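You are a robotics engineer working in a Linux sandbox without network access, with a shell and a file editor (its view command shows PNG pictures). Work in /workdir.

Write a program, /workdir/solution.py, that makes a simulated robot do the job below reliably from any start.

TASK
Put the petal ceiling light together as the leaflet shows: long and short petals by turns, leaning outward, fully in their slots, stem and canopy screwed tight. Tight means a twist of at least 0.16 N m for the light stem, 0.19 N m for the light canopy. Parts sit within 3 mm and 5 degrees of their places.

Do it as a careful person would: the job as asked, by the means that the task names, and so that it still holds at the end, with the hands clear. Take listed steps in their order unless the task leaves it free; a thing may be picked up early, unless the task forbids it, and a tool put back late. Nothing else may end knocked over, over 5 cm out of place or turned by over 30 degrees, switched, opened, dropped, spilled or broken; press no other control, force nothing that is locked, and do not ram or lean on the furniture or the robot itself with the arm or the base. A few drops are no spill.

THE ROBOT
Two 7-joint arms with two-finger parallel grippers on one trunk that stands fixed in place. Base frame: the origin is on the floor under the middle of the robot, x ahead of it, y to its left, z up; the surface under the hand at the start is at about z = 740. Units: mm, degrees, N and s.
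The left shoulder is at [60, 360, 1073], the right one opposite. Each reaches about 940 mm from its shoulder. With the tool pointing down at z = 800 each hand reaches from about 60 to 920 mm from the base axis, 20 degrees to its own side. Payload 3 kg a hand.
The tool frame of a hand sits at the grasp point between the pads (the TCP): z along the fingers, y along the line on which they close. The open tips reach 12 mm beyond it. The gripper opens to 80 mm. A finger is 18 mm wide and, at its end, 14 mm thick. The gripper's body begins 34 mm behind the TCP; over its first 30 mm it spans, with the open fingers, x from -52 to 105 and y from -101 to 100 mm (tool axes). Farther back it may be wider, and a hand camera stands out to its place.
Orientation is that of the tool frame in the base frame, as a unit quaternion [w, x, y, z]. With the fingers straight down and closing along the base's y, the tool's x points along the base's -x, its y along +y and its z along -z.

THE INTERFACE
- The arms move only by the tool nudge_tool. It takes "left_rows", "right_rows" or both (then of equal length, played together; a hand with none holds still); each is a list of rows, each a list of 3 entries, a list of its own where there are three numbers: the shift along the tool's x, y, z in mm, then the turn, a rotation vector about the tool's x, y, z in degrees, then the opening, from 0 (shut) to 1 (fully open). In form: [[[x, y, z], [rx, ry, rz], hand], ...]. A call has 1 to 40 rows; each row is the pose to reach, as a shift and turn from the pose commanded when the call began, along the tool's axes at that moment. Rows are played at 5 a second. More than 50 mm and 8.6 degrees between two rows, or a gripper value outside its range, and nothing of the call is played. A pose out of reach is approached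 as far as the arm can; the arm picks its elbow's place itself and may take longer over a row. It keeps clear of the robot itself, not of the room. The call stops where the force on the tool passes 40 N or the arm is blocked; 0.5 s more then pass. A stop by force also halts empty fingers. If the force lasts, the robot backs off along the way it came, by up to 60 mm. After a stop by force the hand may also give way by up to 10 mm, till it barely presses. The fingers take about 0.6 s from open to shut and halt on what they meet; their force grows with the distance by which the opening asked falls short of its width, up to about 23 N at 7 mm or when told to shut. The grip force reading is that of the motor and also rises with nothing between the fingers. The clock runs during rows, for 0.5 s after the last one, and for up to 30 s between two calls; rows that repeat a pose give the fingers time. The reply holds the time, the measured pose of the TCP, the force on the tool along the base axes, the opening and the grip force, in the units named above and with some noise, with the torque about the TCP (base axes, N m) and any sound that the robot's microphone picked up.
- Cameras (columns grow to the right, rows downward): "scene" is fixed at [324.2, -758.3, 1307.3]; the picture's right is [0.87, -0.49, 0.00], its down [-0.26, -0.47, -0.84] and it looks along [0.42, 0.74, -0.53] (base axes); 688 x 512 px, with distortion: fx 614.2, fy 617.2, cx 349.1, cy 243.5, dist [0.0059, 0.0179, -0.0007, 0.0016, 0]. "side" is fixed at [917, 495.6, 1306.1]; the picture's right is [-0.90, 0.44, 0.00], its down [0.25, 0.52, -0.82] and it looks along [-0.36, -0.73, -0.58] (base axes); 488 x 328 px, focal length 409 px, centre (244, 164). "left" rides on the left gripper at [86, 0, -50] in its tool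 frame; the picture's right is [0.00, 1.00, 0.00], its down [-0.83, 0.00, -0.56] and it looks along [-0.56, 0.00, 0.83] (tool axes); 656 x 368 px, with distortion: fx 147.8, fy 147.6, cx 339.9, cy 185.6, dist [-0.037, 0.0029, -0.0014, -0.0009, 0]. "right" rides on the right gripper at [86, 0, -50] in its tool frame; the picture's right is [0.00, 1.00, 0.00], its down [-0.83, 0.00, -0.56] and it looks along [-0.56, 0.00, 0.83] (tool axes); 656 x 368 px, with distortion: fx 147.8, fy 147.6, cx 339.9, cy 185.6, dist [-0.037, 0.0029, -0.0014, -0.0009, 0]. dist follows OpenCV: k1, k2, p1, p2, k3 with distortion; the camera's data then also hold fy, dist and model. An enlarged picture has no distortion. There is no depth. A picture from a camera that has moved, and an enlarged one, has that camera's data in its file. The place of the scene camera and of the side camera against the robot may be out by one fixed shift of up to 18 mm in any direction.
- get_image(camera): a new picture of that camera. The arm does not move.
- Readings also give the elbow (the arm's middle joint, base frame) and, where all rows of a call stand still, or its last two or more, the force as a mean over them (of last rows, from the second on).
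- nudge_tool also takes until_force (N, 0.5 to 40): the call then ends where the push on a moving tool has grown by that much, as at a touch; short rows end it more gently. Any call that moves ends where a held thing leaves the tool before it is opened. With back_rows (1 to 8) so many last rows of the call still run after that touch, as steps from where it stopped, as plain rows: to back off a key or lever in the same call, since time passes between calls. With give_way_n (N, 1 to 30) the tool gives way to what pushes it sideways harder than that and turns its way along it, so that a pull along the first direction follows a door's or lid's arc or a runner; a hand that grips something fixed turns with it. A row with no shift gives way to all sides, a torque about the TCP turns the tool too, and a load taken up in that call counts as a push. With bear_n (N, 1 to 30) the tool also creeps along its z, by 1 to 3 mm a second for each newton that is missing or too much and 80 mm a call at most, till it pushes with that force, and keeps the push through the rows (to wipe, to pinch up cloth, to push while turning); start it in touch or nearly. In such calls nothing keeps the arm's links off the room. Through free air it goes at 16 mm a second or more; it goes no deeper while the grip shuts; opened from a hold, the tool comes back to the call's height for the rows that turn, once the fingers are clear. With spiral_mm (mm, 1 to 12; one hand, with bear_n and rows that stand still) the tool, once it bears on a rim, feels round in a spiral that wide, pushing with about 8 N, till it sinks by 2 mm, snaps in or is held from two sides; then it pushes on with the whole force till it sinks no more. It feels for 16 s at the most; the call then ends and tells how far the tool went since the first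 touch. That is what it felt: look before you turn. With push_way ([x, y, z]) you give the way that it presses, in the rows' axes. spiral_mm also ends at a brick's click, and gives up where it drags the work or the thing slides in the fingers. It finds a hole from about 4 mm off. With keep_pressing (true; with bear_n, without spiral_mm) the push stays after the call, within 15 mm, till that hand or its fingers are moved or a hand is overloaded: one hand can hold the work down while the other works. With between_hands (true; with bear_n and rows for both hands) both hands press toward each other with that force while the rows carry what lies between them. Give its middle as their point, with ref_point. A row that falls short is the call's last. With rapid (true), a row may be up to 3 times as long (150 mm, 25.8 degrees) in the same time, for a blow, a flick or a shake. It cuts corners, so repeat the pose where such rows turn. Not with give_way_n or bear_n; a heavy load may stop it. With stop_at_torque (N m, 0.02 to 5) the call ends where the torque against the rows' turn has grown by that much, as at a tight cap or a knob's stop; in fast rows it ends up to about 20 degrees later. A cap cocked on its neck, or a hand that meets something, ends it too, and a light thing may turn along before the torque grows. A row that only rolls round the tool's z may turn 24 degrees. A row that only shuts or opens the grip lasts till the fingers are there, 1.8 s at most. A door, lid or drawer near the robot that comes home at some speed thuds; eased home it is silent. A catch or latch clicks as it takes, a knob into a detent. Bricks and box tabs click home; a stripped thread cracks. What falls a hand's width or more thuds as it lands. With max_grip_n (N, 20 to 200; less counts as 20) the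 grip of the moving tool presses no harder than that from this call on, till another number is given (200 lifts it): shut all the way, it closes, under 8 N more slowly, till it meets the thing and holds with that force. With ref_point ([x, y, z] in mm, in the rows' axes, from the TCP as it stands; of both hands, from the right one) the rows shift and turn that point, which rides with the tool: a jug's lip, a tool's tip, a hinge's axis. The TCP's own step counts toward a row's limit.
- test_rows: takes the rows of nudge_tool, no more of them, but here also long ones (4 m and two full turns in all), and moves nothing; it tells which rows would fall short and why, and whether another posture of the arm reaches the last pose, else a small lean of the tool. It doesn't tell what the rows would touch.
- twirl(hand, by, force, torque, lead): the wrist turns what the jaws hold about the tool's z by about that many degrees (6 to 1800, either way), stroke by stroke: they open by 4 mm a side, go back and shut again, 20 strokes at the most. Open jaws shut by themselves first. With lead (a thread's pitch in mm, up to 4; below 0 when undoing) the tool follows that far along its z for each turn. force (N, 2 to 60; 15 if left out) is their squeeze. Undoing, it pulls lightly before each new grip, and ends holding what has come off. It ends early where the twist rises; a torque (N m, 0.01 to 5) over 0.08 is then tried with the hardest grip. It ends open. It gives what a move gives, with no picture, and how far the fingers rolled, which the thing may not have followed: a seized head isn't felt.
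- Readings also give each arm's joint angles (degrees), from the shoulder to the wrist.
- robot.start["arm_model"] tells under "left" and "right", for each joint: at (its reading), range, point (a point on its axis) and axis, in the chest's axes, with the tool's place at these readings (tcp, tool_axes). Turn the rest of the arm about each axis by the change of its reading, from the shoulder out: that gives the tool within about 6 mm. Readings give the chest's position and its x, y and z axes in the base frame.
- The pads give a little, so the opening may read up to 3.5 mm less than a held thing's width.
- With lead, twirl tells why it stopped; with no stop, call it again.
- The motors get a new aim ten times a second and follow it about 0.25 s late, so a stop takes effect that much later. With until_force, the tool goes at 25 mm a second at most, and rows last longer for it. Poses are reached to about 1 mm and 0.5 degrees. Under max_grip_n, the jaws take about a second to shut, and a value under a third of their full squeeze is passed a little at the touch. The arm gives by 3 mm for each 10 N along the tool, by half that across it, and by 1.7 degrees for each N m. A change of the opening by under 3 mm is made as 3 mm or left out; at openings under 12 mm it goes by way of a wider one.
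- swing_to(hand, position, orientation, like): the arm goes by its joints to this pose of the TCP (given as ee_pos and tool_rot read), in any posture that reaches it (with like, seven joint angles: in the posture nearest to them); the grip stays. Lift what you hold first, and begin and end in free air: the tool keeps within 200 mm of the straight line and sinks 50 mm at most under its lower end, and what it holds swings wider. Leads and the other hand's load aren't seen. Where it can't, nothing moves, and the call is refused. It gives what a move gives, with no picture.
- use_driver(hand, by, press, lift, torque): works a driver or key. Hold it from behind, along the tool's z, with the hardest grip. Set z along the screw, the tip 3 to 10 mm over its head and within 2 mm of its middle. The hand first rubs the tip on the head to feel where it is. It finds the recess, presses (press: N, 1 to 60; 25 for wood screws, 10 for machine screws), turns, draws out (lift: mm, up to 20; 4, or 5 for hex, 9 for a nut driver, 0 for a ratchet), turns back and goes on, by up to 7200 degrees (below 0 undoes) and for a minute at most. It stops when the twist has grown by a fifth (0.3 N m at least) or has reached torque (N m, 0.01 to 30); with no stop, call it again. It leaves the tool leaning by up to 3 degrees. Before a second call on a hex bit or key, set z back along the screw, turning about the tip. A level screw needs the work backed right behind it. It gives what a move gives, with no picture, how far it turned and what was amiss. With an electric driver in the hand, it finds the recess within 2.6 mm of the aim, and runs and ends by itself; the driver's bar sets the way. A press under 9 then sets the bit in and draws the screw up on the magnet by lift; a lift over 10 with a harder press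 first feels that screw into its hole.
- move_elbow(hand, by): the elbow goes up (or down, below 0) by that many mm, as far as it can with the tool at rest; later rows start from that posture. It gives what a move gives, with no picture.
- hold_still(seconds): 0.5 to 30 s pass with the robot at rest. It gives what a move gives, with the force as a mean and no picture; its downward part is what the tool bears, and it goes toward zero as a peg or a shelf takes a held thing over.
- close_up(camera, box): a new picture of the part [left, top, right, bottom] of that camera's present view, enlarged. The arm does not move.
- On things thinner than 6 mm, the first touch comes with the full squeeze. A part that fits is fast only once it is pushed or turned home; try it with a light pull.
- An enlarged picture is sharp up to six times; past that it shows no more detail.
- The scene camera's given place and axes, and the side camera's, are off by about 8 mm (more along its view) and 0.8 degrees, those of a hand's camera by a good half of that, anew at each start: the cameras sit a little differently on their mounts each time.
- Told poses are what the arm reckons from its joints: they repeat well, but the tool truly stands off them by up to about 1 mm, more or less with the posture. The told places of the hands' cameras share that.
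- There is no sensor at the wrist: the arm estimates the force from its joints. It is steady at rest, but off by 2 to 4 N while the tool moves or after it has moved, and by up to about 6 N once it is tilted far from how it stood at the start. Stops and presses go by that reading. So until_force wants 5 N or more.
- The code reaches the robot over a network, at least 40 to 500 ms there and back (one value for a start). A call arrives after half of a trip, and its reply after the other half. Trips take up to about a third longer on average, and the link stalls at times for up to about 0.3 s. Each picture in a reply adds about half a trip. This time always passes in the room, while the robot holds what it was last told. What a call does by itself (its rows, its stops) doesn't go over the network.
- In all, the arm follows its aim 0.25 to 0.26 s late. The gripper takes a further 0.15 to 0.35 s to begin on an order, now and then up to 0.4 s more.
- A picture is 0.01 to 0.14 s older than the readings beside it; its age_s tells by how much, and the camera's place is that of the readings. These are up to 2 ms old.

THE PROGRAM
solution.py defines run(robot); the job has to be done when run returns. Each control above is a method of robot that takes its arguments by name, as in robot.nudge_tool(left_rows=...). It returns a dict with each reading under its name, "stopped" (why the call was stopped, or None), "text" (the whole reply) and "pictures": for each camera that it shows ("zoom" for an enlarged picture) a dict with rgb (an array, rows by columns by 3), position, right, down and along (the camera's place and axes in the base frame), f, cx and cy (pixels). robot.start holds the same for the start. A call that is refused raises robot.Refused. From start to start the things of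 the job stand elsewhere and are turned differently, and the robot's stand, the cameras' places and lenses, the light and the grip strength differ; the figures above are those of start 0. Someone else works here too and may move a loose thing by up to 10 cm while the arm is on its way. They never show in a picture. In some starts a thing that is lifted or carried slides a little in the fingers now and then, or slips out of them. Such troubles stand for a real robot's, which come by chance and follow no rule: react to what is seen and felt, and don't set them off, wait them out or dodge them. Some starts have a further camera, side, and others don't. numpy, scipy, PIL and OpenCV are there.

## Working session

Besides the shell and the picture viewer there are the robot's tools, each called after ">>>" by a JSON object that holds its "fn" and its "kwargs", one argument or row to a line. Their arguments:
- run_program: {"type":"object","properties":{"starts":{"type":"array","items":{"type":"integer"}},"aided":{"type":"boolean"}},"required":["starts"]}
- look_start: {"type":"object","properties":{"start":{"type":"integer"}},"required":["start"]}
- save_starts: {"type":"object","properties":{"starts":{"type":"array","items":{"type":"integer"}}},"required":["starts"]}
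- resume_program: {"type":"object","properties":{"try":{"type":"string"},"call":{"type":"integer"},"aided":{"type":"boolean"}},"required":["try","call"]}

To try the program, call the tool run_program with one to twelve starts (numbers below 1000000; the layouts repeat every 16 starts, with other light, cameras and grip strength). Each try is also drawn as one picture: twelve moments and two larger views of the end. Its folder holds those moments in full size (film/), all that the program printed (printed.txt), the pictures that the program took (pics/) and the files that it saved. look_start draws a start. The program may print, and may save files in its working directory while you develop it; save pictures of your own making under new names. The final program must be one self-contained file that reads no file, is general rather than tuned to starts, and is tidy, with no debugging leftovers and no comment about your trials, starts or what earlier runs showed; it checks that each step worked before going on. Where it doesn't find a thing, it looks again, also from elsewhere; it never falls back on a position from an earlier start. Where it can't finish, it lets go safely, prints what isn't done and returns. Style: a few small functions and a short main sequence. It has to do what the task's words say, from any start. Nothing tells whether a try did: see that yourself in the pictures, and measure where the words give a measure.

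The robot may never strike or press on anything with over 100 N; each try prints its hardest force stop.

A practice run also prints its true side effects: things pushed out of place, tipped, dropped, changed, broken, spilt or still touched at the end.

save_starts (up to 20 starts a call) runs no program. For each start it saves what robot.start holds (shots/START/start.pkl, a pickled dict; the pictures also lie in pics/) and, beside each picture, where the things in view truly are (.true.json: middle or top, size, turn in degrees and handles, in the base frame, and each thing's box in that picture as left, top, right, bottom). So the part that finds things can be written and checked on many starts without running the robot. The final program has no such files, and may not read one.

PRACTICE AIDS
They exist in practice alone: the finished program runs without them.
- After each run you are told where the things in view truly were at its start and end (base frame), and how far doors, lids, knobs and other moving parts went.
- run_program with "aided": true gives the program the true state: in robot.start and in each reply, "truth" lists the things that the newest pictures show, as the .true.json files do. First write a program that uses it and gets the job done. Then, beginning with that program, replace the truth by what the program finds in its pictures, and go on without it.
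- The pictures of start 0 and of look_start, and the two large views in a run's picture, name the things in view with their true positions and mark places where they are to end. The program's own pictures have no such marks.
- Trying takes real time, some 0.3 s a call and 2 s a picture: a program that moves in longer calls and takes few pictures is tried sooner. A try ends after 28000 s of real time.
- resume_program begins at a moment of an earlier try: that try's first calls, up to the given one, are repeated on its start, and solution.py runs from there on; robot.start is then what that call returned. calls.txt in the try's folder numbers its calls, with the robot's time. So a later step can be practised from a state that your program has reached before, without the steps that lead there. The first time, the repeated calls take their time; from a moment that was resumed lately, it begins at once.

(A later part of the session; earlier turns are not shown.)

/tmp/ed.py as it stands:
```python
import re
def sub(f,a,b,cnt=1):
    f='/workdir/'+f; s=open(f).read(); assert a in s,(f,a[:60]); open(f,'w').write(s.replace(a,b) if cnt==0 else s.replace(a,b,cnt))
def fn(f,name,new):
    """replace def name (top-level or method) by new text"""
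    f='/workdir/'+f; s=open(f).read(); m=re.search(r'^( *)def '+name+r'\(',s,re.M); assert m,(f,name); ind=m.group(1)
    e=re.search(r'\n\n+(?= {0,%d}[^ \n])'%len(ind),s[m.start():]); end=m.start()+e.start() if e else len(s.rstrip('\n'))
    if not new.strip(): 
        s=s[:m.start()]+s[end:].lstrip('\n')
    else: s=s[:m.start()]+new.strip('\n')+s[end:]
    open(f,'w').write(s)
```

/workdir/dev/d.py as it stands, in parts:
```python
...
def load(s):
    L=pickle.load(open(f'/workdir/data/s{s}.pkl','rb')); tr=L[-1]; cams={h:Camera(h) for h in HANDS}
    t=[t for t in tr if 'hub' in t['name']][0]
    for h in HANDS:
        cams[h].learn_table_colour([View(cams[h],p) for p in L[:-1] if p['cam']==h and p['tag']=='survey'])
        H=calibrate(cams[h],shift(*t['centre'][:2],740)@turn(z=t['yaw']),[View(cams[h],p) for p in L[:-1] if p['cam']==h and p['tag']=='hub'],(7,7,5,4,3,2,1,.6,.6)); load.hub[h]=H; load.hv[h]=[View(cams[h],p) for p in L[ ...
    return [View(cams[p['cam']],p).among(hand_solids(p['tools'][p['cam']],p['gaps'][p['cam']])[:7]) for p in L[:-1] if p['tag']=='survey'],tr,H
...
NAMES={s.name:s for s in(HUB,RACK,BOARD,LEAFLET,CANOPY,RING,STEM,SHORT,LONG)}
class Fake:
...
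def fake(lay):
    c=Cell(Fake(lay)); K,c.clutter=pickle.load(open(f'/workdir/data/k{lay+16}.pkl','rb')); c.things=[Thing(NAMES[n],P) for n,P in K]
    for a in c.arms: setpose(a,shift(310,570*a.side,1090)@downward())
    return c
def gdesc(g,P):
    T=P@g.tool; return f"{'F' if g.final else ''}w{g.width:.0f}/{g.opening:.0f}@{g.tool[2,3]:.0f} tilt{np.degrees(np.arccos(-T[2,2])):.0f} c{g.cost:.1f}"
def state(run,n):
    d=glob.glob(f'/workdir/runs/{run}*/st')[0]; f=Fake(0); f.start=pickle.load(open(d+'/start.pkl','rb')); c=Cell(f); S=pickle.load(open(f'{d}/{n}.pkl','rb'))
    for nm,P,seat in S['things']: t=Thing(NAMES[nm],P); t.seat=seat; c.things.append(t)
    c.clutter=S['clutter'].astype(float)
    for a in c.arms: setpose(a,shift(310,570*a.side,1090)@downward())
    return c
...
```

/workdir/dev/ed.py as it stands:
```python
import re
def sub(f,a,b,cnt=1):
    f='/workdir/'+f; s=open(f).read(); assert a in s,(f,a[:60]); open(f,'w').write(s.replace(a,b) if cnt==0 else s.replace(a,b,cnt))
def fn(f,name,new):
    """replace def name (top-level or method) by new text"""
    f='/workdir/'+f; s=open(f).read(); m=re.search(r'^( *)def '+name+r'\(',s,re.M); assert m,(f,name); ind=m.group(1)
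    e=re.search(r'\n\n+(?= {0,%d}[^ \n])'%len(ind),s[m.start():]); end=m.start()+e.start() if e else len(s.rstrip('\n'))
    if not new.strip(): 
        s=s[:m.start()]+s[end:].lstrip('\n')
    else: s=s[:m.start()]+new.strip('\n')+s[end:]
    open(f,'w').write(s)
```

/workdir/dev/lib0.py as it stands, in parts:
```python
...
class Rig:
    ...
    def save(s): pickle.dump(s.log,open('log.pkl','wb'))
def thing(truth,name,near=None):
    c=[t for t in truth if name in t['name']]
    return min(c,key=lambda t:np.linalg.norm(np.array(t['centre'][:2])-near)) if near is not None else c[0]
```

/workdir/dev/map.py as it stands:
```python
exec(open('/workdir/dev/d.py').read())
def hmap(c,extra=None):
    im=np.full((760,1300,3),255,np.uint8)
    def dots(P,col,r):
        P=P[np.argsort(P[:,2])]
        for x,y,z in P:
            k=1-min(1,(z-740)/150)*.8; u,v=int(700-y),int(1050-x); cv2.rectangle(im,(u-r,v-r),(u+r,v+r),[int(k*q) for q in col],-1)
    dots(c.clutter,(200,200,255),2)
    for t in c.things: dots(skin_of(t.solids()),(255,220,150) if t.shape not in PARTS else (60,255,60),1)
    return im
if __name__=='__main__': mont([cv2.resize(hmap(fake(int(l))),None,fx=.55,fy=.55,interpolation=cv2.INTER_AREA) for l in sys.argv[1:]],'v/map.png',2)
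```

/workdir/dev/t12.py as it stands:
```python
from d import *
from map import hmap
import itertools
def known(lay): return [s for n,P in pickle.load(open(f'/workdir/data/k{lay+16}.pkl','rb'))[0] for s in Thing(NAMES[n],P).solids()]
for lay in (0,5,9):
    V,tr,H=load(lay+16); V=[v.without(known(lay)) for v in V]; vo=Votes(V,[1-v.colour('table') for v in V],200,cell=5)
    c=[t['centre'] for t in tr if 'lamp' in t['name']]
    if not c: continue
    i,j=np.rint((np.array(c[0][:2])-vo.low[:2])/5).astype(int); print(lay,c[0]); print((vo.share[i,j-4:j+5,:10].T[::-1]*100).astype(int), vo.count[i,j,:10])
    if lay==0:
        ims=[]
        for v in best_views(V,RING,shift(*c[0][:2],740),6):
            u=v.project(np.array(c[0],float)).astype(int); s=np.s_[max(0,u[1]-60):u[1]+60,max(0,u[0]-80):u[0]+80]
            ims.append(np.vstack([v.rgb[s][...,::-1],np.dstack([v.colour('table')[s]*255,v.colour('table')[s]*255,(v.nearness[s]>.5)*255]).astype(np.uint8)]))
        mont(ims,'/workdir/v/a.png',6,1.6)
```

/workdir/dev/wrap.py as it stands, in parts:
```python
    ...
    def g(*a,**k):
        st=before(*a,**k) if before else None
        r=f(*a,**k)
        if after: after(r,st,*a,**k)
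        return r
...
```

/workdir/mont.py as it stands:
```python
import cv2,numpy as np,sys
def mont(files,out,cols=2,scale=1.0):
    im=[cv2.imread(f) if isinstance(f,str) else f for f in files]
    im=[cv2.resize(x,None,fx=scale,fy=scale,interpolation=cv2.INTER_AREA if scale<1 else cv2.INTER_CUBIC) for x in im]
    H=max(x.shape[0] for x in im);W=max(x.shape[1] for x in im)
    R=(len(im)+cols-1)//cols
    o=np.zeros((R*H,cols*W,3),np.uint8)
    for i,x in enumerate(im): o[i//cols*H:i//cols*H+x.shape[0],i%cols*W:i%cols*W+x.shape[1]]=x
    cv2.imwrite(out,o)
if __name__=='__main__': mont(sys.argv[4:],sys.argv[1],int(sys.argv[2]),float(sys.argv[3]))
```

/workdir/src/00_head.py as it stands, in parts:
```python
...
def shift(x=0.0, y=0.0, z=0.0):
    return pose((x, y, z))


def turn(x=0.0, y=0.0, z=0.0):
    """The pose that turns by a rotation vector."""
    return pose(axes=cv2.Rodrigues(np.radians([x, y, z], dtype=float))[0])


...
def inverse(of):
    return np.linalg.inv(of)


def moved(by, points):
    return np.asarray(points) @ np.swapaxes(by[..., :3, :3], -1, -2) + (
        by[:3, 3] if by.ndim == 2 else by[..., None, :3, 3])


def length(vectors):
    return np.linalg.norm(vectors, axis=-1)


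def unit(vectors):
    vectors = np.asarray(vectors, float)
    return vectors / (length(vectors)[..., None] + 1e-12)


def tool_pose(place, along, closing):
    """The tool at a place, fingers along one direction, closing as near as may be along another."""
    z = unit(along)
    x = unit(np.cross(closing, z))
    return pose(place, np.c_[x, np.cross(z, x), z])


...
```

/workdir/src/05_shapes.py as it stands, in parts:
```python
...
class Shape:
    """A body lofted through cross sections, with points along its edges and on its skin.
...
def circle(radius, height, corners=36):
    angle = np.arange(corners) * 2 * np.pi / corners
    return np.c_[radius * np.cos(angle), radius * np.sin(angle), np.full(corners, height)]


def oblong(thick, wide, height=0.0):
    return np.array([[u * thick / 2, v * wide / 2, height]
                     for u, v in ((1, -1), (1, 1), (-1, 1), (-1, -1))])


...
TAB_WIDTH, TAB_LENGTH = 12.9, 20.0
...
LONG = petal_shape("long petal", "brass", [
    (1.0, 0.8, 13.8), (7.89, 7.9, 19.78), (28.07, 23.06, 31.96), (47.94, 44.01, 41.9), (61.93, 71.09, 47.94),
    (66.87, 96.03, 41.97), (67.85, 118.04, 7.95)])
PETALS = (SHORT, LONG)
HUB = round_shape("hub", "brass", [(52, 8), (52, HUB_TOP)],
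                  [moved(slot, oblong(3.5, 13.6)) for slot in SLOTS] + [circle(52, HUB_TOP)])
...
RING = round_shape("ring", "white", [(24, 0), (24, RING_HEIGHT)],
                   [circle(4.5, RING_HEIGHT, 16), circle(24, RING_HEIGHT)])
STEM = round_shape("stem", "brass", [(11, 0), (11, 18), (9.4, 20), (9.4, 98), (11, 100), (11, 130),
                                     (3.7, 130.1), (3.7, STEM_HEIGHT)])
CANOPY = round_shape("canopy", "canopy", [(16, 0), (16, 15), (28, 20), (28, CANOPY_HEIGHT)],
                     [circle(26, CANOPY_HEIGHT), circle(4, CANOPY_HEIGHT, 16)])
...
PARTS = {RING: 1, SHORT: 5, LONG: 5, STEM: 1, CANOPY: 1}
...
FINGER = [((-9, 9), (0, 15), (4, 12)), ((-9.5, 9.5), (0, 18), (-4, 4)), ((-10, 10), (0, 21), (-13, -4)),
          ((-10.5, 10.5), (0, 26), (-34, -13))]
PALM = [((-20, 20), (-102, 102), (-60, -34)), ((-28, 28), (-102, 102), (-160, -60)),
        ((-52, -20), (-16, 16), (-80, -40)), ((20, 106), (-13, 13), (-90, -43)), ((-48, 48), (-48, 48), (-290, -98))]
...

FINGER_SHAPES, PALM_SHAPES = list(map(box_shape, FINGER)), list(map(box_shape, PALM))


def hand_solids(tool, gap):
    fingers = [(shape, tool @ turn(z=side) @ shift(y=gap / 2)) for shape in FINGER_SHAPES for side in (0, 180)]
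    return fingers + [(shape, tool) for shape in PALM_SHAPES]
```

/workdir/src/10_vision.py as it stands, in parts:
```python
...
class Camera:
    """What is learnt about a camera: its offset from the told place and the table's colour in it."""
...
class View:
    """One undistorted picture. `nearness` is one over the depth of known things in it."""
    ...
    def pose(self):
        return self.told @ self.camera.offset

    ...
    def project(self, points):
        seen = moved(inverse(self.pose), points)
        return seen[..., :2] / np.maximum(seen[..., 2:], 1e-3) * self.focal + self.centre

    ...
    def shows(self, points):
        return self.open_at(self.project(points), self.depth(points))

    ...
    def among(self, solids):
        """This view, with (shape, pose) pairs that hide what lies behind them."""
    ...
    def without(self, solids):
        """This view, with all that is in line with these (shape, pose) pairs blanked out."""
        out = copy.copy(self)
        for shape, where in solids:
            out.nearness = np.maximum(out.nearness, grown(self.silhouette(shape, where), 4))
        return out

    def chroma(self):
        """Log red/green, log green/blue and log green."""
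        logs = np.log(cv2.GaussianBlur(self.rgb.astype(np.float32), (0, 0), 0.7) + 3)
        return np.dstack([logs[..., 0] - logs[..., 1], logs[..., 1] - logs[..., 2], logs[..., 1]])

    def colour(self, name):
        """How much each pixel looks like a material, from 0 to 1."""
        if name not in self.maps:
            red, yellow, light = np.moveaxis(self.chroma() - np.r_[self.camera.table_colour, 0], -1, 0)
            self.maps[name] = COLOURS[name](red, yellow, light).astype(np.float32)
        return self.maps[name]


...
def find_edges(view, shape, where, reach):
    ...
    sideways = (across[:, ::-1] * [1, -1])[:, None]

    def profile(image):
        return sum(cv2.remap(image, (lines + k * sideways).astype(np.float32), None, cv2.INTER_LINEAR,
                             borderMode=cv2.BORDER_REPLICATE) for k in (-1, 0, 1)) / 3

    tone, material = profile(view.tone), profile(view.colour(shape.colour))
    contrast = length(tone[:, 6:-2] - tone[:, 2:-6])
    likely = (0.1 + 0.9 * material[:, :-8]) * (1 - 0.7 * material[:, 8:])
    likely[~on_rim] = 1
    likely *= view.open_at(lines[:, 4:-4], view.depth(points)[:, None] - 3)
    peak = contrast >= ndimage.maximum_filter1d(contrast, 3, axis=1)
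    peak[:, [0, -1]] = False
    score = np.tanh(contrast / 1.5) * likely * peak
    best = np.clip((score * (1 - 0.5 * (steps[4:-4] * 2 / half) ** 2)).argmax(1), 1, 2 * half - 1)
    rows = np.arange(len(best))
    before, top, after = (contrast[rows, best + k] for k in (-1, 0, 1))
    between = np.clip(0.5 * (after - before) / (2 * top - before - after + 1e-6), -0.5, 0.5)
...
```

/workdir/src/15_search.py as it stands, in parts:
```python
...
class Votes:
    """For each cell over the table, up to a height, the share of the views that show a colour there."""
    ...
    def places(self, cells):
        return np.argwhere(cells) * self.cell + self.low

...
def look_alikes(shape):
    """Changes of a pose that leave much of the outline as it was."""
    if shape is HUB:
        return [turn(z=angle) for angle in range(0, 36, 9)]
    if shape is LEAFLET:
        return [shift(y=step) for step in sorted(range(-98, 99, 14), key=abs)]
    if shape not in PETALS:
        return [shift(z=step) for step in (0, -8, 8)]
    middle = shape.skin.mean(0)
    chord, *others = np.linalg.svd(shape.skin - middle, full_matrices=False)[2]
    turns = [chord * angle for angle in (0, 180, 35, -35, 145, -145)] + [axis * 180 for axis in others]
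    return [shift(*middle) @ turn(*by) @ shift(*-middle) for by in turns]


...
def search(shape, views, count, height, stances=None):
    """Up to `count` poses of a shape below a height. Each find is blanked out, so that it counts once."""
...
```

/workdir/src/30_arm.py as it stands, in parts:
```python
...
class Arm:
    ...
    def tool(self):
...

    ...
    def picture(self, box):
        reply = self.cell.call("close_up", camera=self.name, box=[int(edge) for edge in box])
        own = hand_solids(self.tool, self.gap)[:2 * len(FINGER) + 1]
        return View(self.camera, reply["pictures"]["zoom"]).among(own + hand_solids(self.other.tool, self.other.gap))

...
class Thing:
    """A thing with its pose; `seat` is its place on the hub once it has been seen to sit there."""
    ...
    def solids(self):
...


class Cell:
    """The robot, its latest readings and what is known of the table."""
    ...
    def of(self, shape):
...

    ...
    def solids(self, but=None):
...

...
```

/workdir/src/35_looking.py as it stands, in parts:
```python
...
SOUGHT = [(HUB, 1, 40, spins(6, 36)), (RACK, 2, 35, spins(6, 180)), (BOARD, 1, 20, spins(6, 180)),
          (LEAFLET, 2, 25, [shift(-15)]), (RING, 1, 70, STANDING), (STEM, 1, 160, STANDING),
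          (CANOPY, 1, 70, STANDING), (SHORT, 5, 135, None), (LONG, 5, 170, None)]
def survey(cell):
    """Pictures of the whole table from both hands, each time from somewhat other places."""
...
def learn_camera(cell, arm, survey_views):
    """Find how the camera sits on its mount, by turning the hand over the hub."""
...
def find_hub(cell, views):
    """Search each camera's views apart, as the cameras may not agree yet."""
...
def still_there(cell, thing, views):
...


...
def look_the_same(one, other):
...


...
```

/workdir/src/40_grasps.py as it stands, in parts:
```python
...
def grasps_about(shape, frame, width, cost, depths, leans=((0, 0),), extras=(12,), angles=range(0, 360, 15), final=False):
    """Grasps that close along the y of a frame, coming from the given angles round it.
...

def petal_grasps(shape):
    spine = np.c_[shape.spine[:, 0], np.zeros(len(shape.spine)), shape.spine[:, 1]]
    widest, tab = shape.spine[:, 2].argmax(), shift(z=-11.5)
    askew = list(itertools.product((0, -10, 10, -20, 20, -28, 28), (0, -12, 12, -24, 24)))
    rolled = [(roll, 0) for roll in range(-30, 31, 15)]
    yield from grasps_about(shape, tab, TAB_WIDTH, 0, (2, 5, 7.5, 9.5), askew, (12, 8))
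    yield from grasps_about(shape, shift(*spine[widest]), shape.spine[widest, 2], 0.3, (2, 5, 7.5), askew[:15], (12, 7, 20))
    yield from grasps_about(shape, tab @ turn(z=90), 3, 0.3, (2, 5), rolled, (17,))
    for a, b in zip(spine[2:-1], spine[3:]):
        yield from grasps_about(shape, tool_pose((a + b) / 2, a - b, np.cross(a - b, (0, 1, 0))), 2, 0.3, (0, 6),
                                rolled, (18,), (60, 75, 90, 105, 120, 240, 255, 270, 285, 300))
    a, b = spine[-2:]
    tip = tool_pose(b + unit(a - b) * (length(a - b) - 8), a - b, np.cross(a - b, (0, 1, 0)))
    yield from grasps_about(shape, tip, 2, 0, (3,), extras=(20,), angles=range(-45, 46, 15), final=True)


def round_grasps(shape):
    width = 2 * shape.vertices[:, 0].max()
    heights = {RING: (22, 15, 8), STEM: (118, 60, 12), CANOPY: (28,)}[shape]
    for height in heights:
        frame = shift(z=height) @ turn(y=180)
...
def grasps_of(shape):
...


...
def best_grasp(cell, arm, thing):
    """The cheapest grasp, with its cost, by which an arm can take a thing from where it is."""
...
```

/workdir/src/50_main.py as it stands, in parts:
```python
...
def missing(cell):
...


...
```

View /workdir/v/a.png

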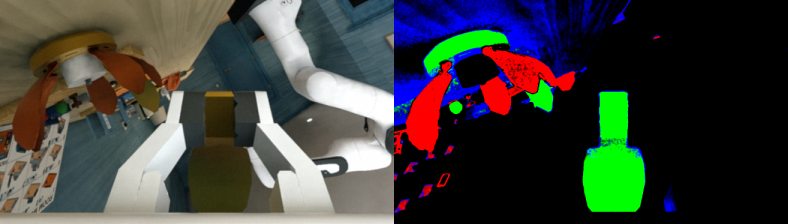

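```bash
cd /workdir && cat >> dev/d.py <<'E'
import json
def pic(run,n):
    d=glob.glob(f'/workdir/runs/{run}*')[0]; calls=[int(l.split()[0]) for l in open(d+'/calls.txt') if 'close_up' in l]
    F=sorted(glob.glob(d+'/pics/*_zoom.json'),key=lambda f:int(f.split('/')[-1].split('_')[0])); f=F[calls.index(n)]
    p=json.load(open(f)); p['rgb']=cv2.imread(f[:-4]+'png')[...,::-1].copy(); return p
E
cat > dev/t13.py <<'E'
from d import *
S=pickle.load(open('/workdir/runs/018_start33/st/607.pkl','rb'))
cam=Camera('left'); cam.offset,cam.table_colour=S['cams'][1]
ims=[]
for n in (646,643):
  v=View(cam,pic('018_start33',n))
  ims+= [v.rgb[...,::-1], (np.dstack([v.colour('wood'),v.colour('brass'),v.colour('copper')])*255).astype(np.uint8)]
  if n==646:
    print(v.rgb.shape); ch=v.chroma()-np.r_[cam.table_colour,0]; cv2.imwrite('/workdir/v/b.png',v.rgb[...,::-1])
    np.save('/workdir/v/ch.npy',ch)
mont(ims,'/workdir/v/a.png',2,.7)
E
cd dev && python3 t13.py
```

```text
(373, 656, 3)
```

View /workdir/v/a.png

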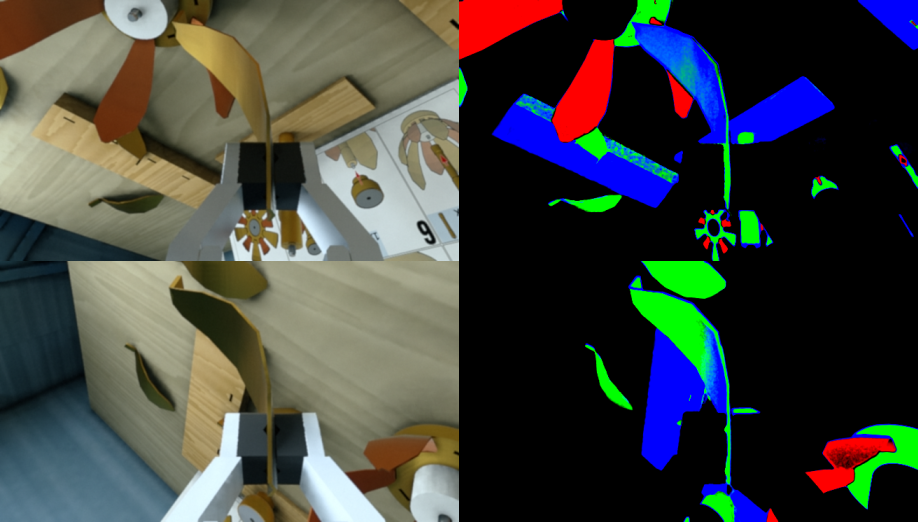

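```bash
cd /workdir && cat > dev/t14.py <<'E'
from d import *
st=pickle.load(open('/workdir/runs/018_start33/st/start.pkl','rb')); S=pickle.load(open('/workdir/runs/018_start33/st/607.pkl','rb'))
c=state('018_start33',607)
ims=[]
SEC=[(12,0,14.5,9),(4,0,15,9),(-5.6,0,17.5,9),(-5.7,7,17.5,9),(-20,13,23,9.5),(-21,6,23.5,10),(-34,4,26,10.5)]
F=Shape('f',None,[oblong(2*h,b-a,z)+(0,(a+b)/2,0) for z,a,b,h in SEC[::-1]])
for n,k,gap in ((622,0,12.2),(676,1,12.5),(643,1,2.6)):
    f=Fake(0); f.start=st; a=Cell(f).arms[k]; a.camera.offset=S['cams'][k][0]
    v=View(a.camera,pic('018_start33',n)); tool=v.told@inverse(a.mount)
    sc=2 if n!=622 else 1.3
    im=cv2.resize(v.rgb[...,::-1],None,fx=sc,fy=sc,interpolation=cv2.INTER_CUBIC)
    w=tool@shift(y=gap/2)
    for face in F.faces:
        u=(v.project(moved(w,F.vertices[face]))+.5)*sc-.5; cv2.polylines(im,[np.int32(u*16)],True,(0,0,255),1,cv2.LINE_AA,4)
    u=((v.project(moved(tool,[(0,0,-10)]))[0]+.5)*sc).astype(int); ims.append(im[max(0,u[1]-280):u[1]+280,max(0,u[0]-400):u[0]+400])
mont(ims,'/workdir/v/a.png',2,1)
E
cd dev && python3 t14.py
```

```text
(no output)
```

View /workdir/v/a.png

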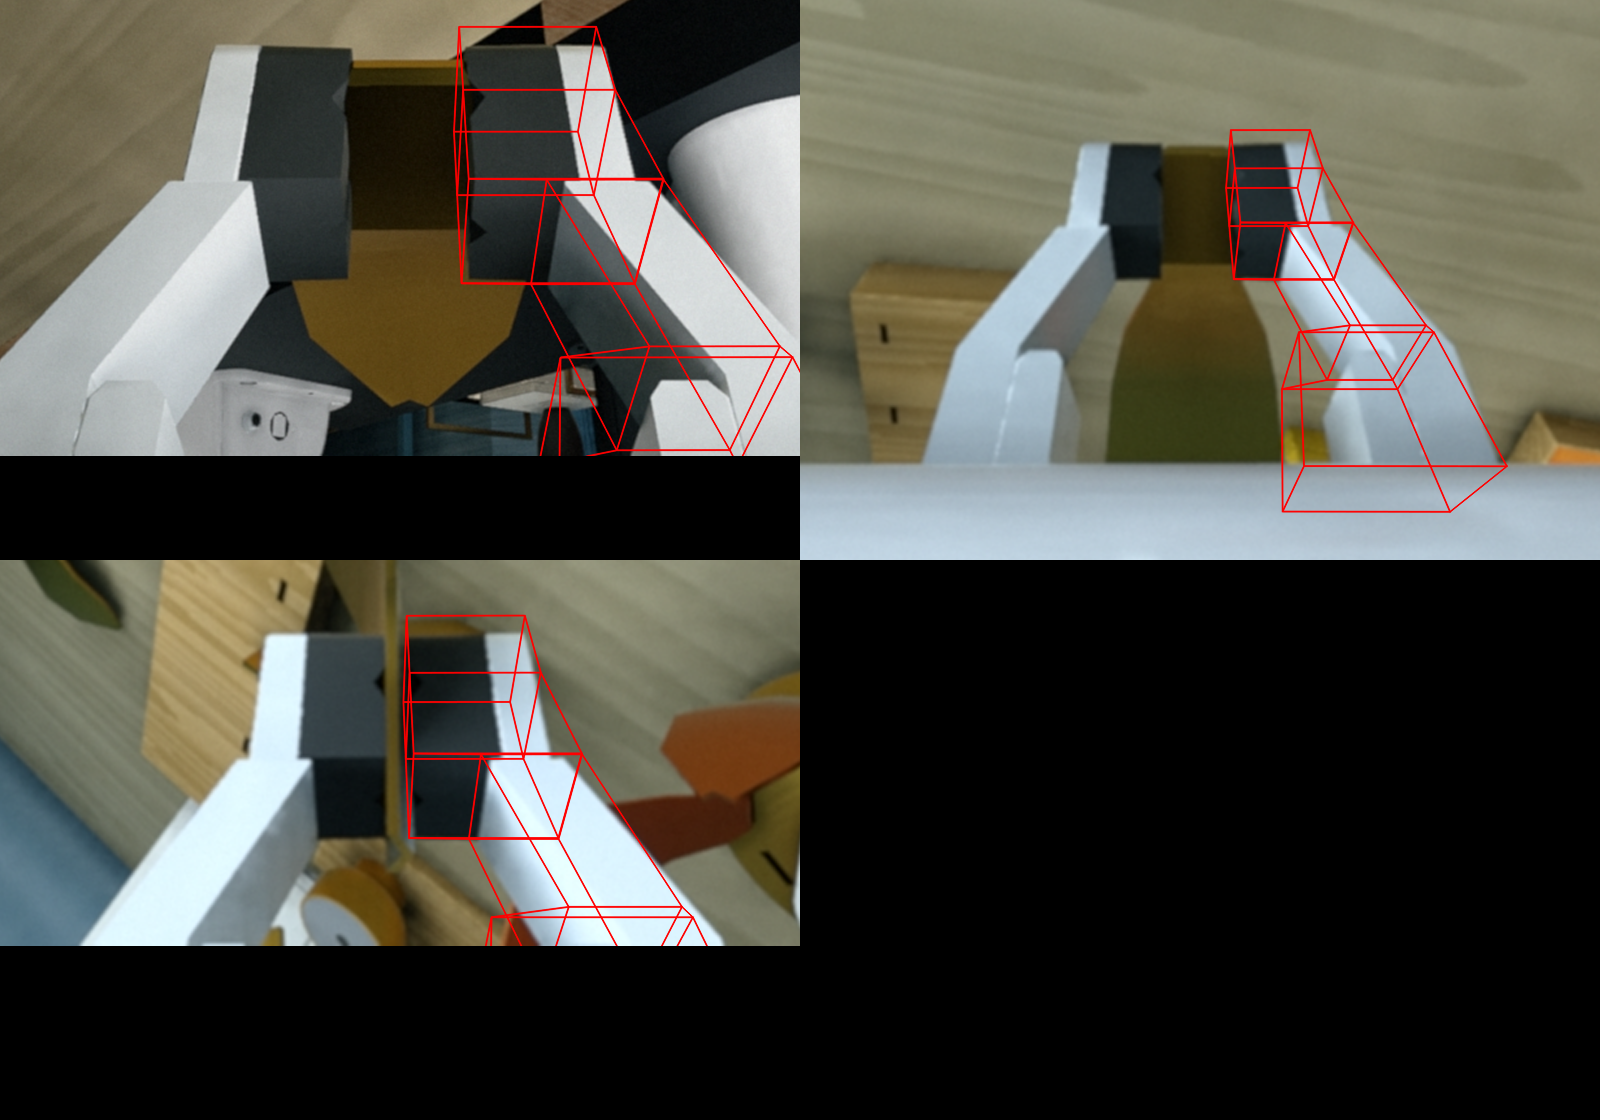

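```bash
cd /workdir/dev && cat > /tmp/p1.py <<'E'
from ed import *
sub('src/05_shapes.py','''FINGER_SHAPES, PALM_SHAPES = list(map(box_shape, FINGER)), list(map(box_shape, PALM))
''','''PALM_SHAPES = list(map(box_shape, PALM))
FINGER_SHAPE = Shape("finger", None, [oblong(18, far - near, z) + (0, (near + far) / 2, 0) for z, near, far in (
    (-34, 12, 27), (-22.1, 12, 27), (-22, 17, 27), (-5.7, 8.5, 17), (-5.6, 0, 17), (12, 0, 14.5))], spacing=4)
''')
sub('src/05_shapes.py','''    fingers = [(shape, tool @ turn(z=side) @ shift(y=gap / 2)) for shape in FINGER_SHAPES for side in (0, 180)]
''','''    fingers = [(FINGER_SHAPE, tool @ turn(z=side) @ shift(y=gap / 2)) for side in (0, 180)]
''')
sub('src/30_arm.py','[:2 * len(FINGER) + 1]','[:3]')
sub('dev/d.py','[:7])','[:3])')
sub('src/10_vision.py','''    likely = (0.1 + 0.9 * material[:, :-8]) * (1 - 0.7 * material[:, 8:])
''','''    glaring = 0.35 * profile(view.colour("wood")) if shape.colour in ("brass", "copper") else 0
    likely = (0.1 + 0.9 * np.maximum(material, glaring)[:, :-8]) * (1 - 0.7 * material[:, 8:])
''')
E
python3 /tmp/p1.py 2>&1 || (cp /tmp/p1.py p1.py && python3 p1.py && rm p1.py); python3 t12.py
```

```text
0 [635.0, 175.0, 757.0]
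[[71 63 71 94 75 55 39 13  1]
 [71 94 76 95 95 87 42 13  1]
 [63 94 88 95 96 96 80  1  1]
 [62 95 89 96 97 97 96 11  1]
 [26 95 96 97 97 97 71 22 12]
 [47 35 97 97 97 86 58 37 12]
 [63 21 93 97 91 75 53 39 28]
 [37 43 91 97 81 75 53 36 30]
 [37 63 67 89 80 73 52 37 30]
 [82 63 54 76 80 61 53 28 27]] [11. 11. 11. 11. 10.  9.  8.  7.  5.  5.]
5 [635.0, 275.0, 757.0]
[[33 64 69 56 40 37 22  1  4]
 [52 95 95 96 85 53 30  1  1]
 [74 95 95 96 96 97 44  2  1]
 [64 85 96 96 97 97 88  1  1]
 [69 94 95 96 97 97 76 30  1]
 [89 71 95 96 97 87 59 30 24]
 [76 48 95 96 97 87 62 39 30]
 [37 89 95 97 97 72 63 39 30]
 [37 37 85 97 94 68 57 40 30]
 [37 37 37 97 91 59 49 40 30]] [10. 10. 10.  9.  9.  8.  8.  7.  7.  7.]
9 [635.0, 375.0, 757.0]
[[29 38 56 69 56 34 15  2  2]
 [37 48 69 91 93 70 23  2  2]
 [37 56 78 96 96 96 73  2  2]
 [37 49 87 96 96 96 96  2  2]
 [13 37 96 97 97 96 96 56  5]
 [13 37 97 97 97 97 83 54 29]
 [ 8 20 94 97 97 93 71 47 32]
 [10 12 72 97 97 94 76 45 42]
 [ 1 12 51 97 95 82 61 42 25]
 [ 1  1 26 97 94 79 52 37 25]] [8. 8. 8. 8. 8. 8. 7. 7. 7. 7.]
```

```bash
cd /workdir/dev && grep -c FINGER_SHAPE ../src/05_shapes.py; grep -n glaring ../src/10_vision.py | head -3; cat > p.py <<'E'
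from ed import *
fn('src/15_search.py','find_clutter','''
def find_clutter(views):
    """Points that fill whatever else stands on the table, in views with the known things blanked out."""
    votes = Votes(views, [1 - view.colour("table") for view in views], 200, cell=5)
    filled = (votes.share > 0.8) & (votes.count >= 2)
    filled[..., 0] = filled[..., 1]
    borne = np.logical_and.accumulate(ndimage.maximum_filter(filled, (5, 5, 1)), axis=2)
    filled = ndimage.binary_opening(filled & borne, np.ones((2, 2, 1)))
    return votes.places(np.logical_or.accumulate(filled[..., ::-1], axis=2)[..., ::-1])
''')
fn('src/35_looking.py','take_stock','''
def take_stock(cell):
    """Look over the whole table and bring all that is known of it up to date."""
    views = survey(cell)
    if not all(arm.camera.learnt for arm in cell.arms):
        cell.things = [Thing(HUB, where) for _, where in sorted(find_hub(cell, views), key=lambda pair: pair[0])[-1:]]
        for arm in reversed(cell.arms):
            learn_camera(cell, arm, views)
    identify(cell, views)


def identify(cell, views):
    """Forget what is no longer where it was, and search for what is missing."""
    cell.things = [thing for thing in cell.things if still_there(cell, thing, views)]
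    if not cell.of(HUB):
        cell.things = [thing for thing in cell.things if thing.seat is None]
    for shape, count, height, stances in SOUGHT:
        for ways in [stances] + [None] * (shape in (RING, STEM, CANOPY)):
            if len(cell.of(shape)) < count:
                alike = [solid for solid in cell.solids() if look_the_same(solid[0], shape)]
                open_views = [view.among(cell.solids()).without(alike) for view in views]
                found = search(shape, open_views, count - len(cell.of(shape)), height, ways)
                cell.things += [Thing(shape, where) for where in found]
    cell.clutter = find_clutter([view.without(cell.solids()) for view in views])
''')
E
python3 p.py; cat > t6.py <<'E'
from d import *
for s in map(int,sys.argv[1:]):
    V,tr,H=load(s); t=time.time(); c=Cell(Fake(s-16)); c.things=[Thing(HUB,H)]; identify(c,V); out=[]
    for sh,n,*_ in SOUGHT:
        if len(c.of(sh))<n: out.append(f'!!!{sh.name}')
    for th in c.things:
        T=[np.array(x['centre']) for x in tr if th.shape.name.split()[0] in x['name']]
        if th.shape in PARTS and min(length(moved(th.pose,th.shape.middle)-x) for x in T)>4: out.append(f'{th.shape.name}{moved(th.pose,th.shape.middle).round()} e{min(length(moved(th.pose,th.shape.middle)-x) for x in T):.0f}')
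    print(s-16,f'{time.time()-t:.0f}s',len(c.clutter),*out,flush=True)
    pickle.dump(([(th.shape.name,th.pose) for th in c.things],c.clutter),open(f'/workdir/data/k{s}.pkl','wb'))
E
(python3 t6.py 16 17 18 19 20 21 22 23 > ../v/t6a.txt 2>&1 &  python3 t6.py 24 25 26 27 28 29 30 31 > ../v/t6b.txt 2>&1; wait); cat ../v/t6a.txt ../v/t6b.txt
```

```text
2
172:    glaring = 0.35 * profile(view.colour("wood")) if shape.colour in ("brass", "copper") else 0
173:    likely = (0.1 + 0.9 * np.maximum(material, glaring)[:, :-8]) * (1 - 0.7 * material[:, 8:])
0 63s 73359
1 57s 53057
2 65s 66540
3 55s 79921
4 57s 76036
5 63s 56846
6 52s 58512
7 62s 108760 stem[789.  20. 821.] e4
8 64s 82553
9 57s 115205 stem[793.  20. 814.] e4 long petal[661. -45. 744.] e5
10 64s 71685 long petal[ 839. -281.  813.] e5
11 60s 86915
12 61s 100567
13 53s 60182
14 54s 177796
15 62s 86150
```

```bash
cd /workdir/dev && cat > p.py <<'E'
from ed import *
sub('src/15_search.py','''    return votes.places(np.logical_or.accumulate(filled[..., ::-1], axis=2)[..., ::-1])
''','''    filled = np.logical_or.accumulate(filled[..., ::-1], axis=2)[..., ::-1]
    return votes.places(filled & ~ndimage.binary_erosion(filled, border_value=1))
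''')
sub('src/15_search.py','Points that fill whatever else stands','Points on whatever else stands')
E
python3 p.py; cd ..; python3 dev/map.py 0 5 9 14
```

```text
(no output)
```

View /workdir/v/map.png

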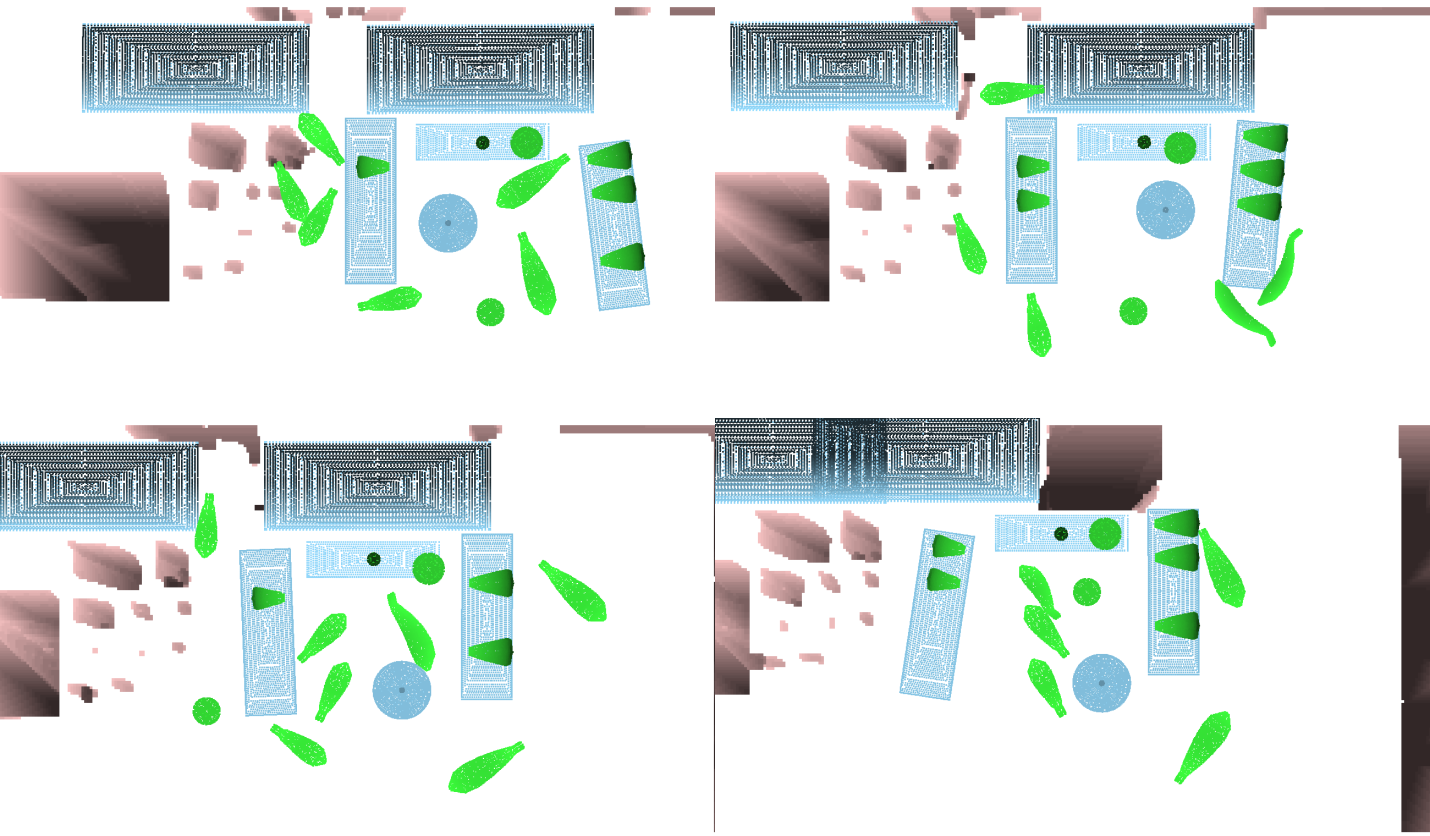

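```bash
cd /workdir/dev && cat > p.py <<'E'
from ed import *
sub('src/15_search.py','''    return votes.places(filled & ~ndimage.binary_erosion(filled, border_value=1))
''','''    return votes.places(filled & ~ndimage.binary_erosion(filled, iterations=4, border_value=1))
''')
sub('src/15_search.py','range(-98, 99, 14)','range(-224, 225, 14)')
fn('src/40_grasps.py','petal_grasps','''
def petal_grasps(shape):
    spine = np.c_[shape.spine[:, 0], np.zeros(len(shape.spine)), shape.spine[:, 1]]
    widest, tab = shape.spine[:, 2].argmax(), shift(z=-11.5)
    askew = list(itertools.product((0, -10, 10, -20, 20), (0, -12, 12, -24, 24)))
    rolled = [(roll, 0) for roll in range(-30, 31, 15)]
    yield from grasps_about(shape, tab, TAB_WIDTH, 0.6 * (shape is LONG), (2, 5, 7.5, 9.5), askew, (12, 8, 5))
    for along in (0, -0.33, -0.67, -1, -1.5, -2, -2.5, 0.4):
        *place, width = (np.interp(widest + along, range(len(spine)), row) for row in (*spine.T, shape.spine[:, 2]))
        width = min(width + 1.5, shape.spine[widest, 2])
        yield from grasps_about(shape, shift(*place), width, 0.3 + 0.6 * abs(along), (2, 5, 8),
                                askew if along == 0 else askew[::5], (12, 7, 4), range(60, 331, 15))
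    yield from grasps_about(shape, tab @ turn(z=90), 3, 0.3, (2, 5), rolled, (17,))
    for a, b in zip(spine[2:-1], spine[3:]):
        yield from grasps_about(shape, tool_pose((a + b) / 2, a - b, np.cross(a - b, (0, 1, 0))), 2, 0.3, (0, 6),
                                rolled, (18,), (60, 75, 90, 105, 120, 240, 255, 270, 285, 300))
    a, b = spine[-2:]
    tip = tool_pose(b + unit(a - b) * (length(a - b) - 8), a - b, np.cross(a - b, (0, 1, 0)))
    yield from grasps_about(shape, tip, 2, 0, (3,), extras=(20,), angles=range(-45, 46, 15), final=True)
''')
E
python3 p.py; cat > t8.py <<'E'
from d import *
t=time.time(); print([ (len(grasps_of(s)),sum(g.final for g in grasps_of(s))) for s in PARTS],time.time()-t)
for lay in map(int,sys.argv[1:]):
    c=fake(lay); t=time.time(); out=[]; hard=[]
    for shape in PARTS:
        while c.of(shape):
            R=[(*best_grasp(c,a,th),th,a) for th in c.of(shape) for a in c.arms]; cost,g,th,a=min(R,key=lambda r:r[0])
            m=moved(th.pose,shape.middle).round().astype(int)
            if g is None: out.append(f'!!!NONE {shape.name} {m}'); hard.append((lay,[(x.shape.name,x.pose) for x in c.things],c.things.index(th)))
            elif cost>8 or (shape not in PETALS and not g.final): out.append(f'{shape.name[:2]}{m[:2]} {a.name[0]} {cost:.1f} {gdesc(g,th.pose)}')
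            c.things.remove(th)
    pickle.dump(hard,open(f'/workdir/data/hard{lay}.pkl','wb'))
    print(lay,f'{time.time()-t:.0f}s','; '.join(out),flush=True)
E
(python3 t6.py 30; python3 t8.py 0 1 2 3 4 5 6 7 ) > ../v/t6a.txt 2>&1 &  (sleep 70; python3 t8.py 8 9 10 11 12 13 14 15) > ../v/t6b.txt 2>&1; wait; cat ../v/t6a.txt ../v/t6b.txt
```

```text
Still running in the background as job /tmp/bash_jobs.1000/3df13d209b77 (pid 5998).
```

```bash
cd /workdir; cat v/t6a.txt v/t6b.txt; top -bn1 | head -12 | tail -6
```

```text
14 59s 77423
[(588, 28), (17196, 14), (15153, 14), (300, 4), (188, 4)] 5.647337436676025
0 226s !!!NONE short petal [797 116 751]
1 103s sh[740  41] l 9.8 w32/36@21 tilt9 c7.5; st[841 -80] r 5.9 w22/36@119 tilt15 c5.0; ca[ 841 -160] r 5.6 w56/70@29 tilt15 c5.0
2 102s lo[ 600 -461] r 8.7 w43/47@42 tilt22 c6.6
3 218s !!!NONE short petal [805 230 775]; st[838 -29] r 5.9 w22/36@119 tilt30 c5.0; ca[ 820 -121] r 5.4 w56/70@29 tilt15 c5.0
4 59s !!!NONE short petal [833 104 747]
5 66s !!!NONE short petal [882 160 747]; lo[ 481 -264] r 8.6 w2/20@13 tilt18 c5.8
6 70s !!!NONE long petal [ 471 -326  752]; st[ 785 -102] r 5.3 w22/36@119 tilt15 c5.0; ca[ 796 -175] r 5.3 w56/70@29 tilt0 c5.0
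[(588, 28), (17196, 14), (15153, 14), (300, 4), (188, 4)] 5.694265604019165
8 109s st[789 -30] r 5.4 w22/36@119 tilt15 c5.0
9 107s lo[661 -45] r 10.4 w48/55@70 tilt18 c8.4; st[793  20] l 5.4 w22/36@119 tilt15 c5.0
10 94s sh[654 141] r 13.8 w39/51@50 tilt28 c7.9; !!!NONE short petal [936 258 754]; st[825 -65] r 5.6 w22/36@119 tilt15 c5.0; ca[ 831 -143] r 5.5 w56/70@29 tilt15 c5.0
11 102s !!!NONE short petal [583 235 748]; !!!NONE short petal [816 280 748]
12 158s !!!NONE short petal [691 165 747]; !!!NONE short petal [845 314 748]; !!!NONE short petal [745 341 749]; st[791  20] l 5.4 w22/36@119 tilt15 c5.0
13 84s !!!NONE short petal [578  72 752]; !!!NONE short petal [862 175 745]
14 70s st[839  71] l 5.9 w22/36@119 tilt30 c5.0; ca[840 -10] r 6.9 w56/70@29 tilt30 c5.0
15 106s !!!NONE long petal [ 518 -334  747]; !!!NONE long petal [ 520 -206  754]; st[791 -31] r 5.4 w22/36@119 tilt15 c5.0
  PID USER      PR  NI    VIRT    RES    SHR S  %CPU  %MEM     TIME+ COMMAND
 6003 agent     20   0  510836 124268  47020 R  98.3   3.0  14:07.06 python3.13
  441 root      20   0   20872  15172   5556 S   4.9   0.4   1:48.38 python3.13
    1 root      10 -10   66352  14008  10072 S   0.0   0.3   1:23.18 process_a+
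    2 root      20   0       0      0      0 S   0.0   0.0   0:00.01 kthreadd
    3 root      20   0       0      0      0 S   0.0   0.0   0:00.00 pool_work+
```

```bash
cd /workdir/dev; sleep 45; tail -1 ../v/t6a.txt; cat > t15.py <<'E'
from d import *
ims=[]
for lay in map(int,sys.argv[1:]):
    H=pickle.load(open(f'/workdir/data/hard{lay}.pkl','rb'))
    if not H: continue
    V,tr,_=load(lay+16)
    for _,K,i in H:
        sh,P=NAMES[K[i][0]],K[i][1]; m=moved(P,sh.middle)
        v=max(V,key=lambda v:v.shows(moved(P,sh.probe)).mean()*(v.pose[2,3]-m[2])/length(v.pose[:3,3]-m)**2)
        g=np.mgrid[:330,:330]*.7; pts=np.dstack([m[0]+115-g[0],m[1]+115-g[1],np.full((330,330),752.)])
        u=v.project(pts).astype(np.float32); im=cv2.remap(v.rgb[...,::-1],u,None,cv2.INTER_CUBIC); im=np.ascontiguousarray(im)
        for p in moved(P,sh.edges[:,0])[::5]: cv2.circle(im,(int((m[1]+115-p[1])/.7),int((m[0]+115-p[0])/.7)),0,(255,255,0))
        cv2.putText(im,f'{lay} {m.round().astype(int)}',(3,15),0,.5,(0,255,255),2); ims.append(im)
mont(ims,'/workdir/v/a.png',5,1)
E
python3 t15.py 0 3 4 5 6 7 10 11 12 13 15
```

```text
6 70s !!!NONE long petal [ 471 -326  752]; st[ 785 -102] r 5.3 w22/36@119 tilt15 c5.0; ca[ 796 -175] r 5.3 w56/70@29 tilt0 c5.0Traceback (most recent call last):
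  File "/workdir/dev/t15.py", line 4, in <module>
    H=pickle.load(open(f'/workdir/data/hard{lay}.pkl','rb'))
                  ~~~~^^^^^^^^^^^^^^^^^^^^^^^^^^^^^^^^^^^^^
FileNotFoundError: [Errno 2] No such file or directory: '/workdir/data/hard7.pkl'
```

View /workdir/v/a.png

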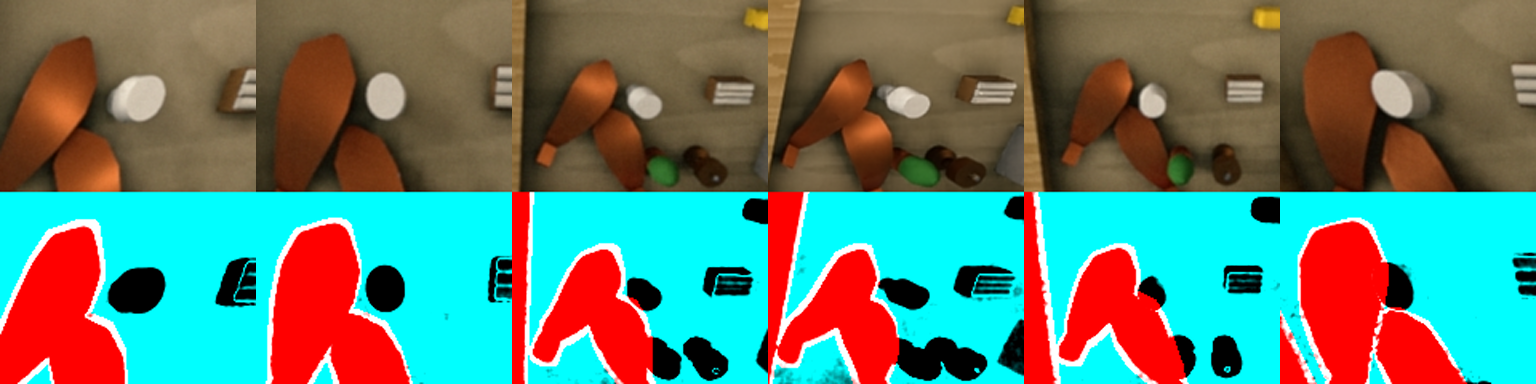

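```bash
cd /workdir/dev; tail -1 ../v/t6a.txt; python3 t15.py 0 3 4 5 6 10 11 12 13 15;  tail -1 ../v/t6a.txt
```

```text
6 70s !!!NONE long petal [ 471 -326  752]; st[ 785 -102] r 5.3 w22/36@119 tilt15 c5.0; ca[ 796 -175] r 5.3 w56/70@29 tilt0 c5.0
7 79s sh[865 274] l 10.1 w39/51@44 tilt18 c6.9; !!!NONE short petal [724 301 748]; st[789  20] l 5.4 w22/36@119 tilt15 c5.0
```

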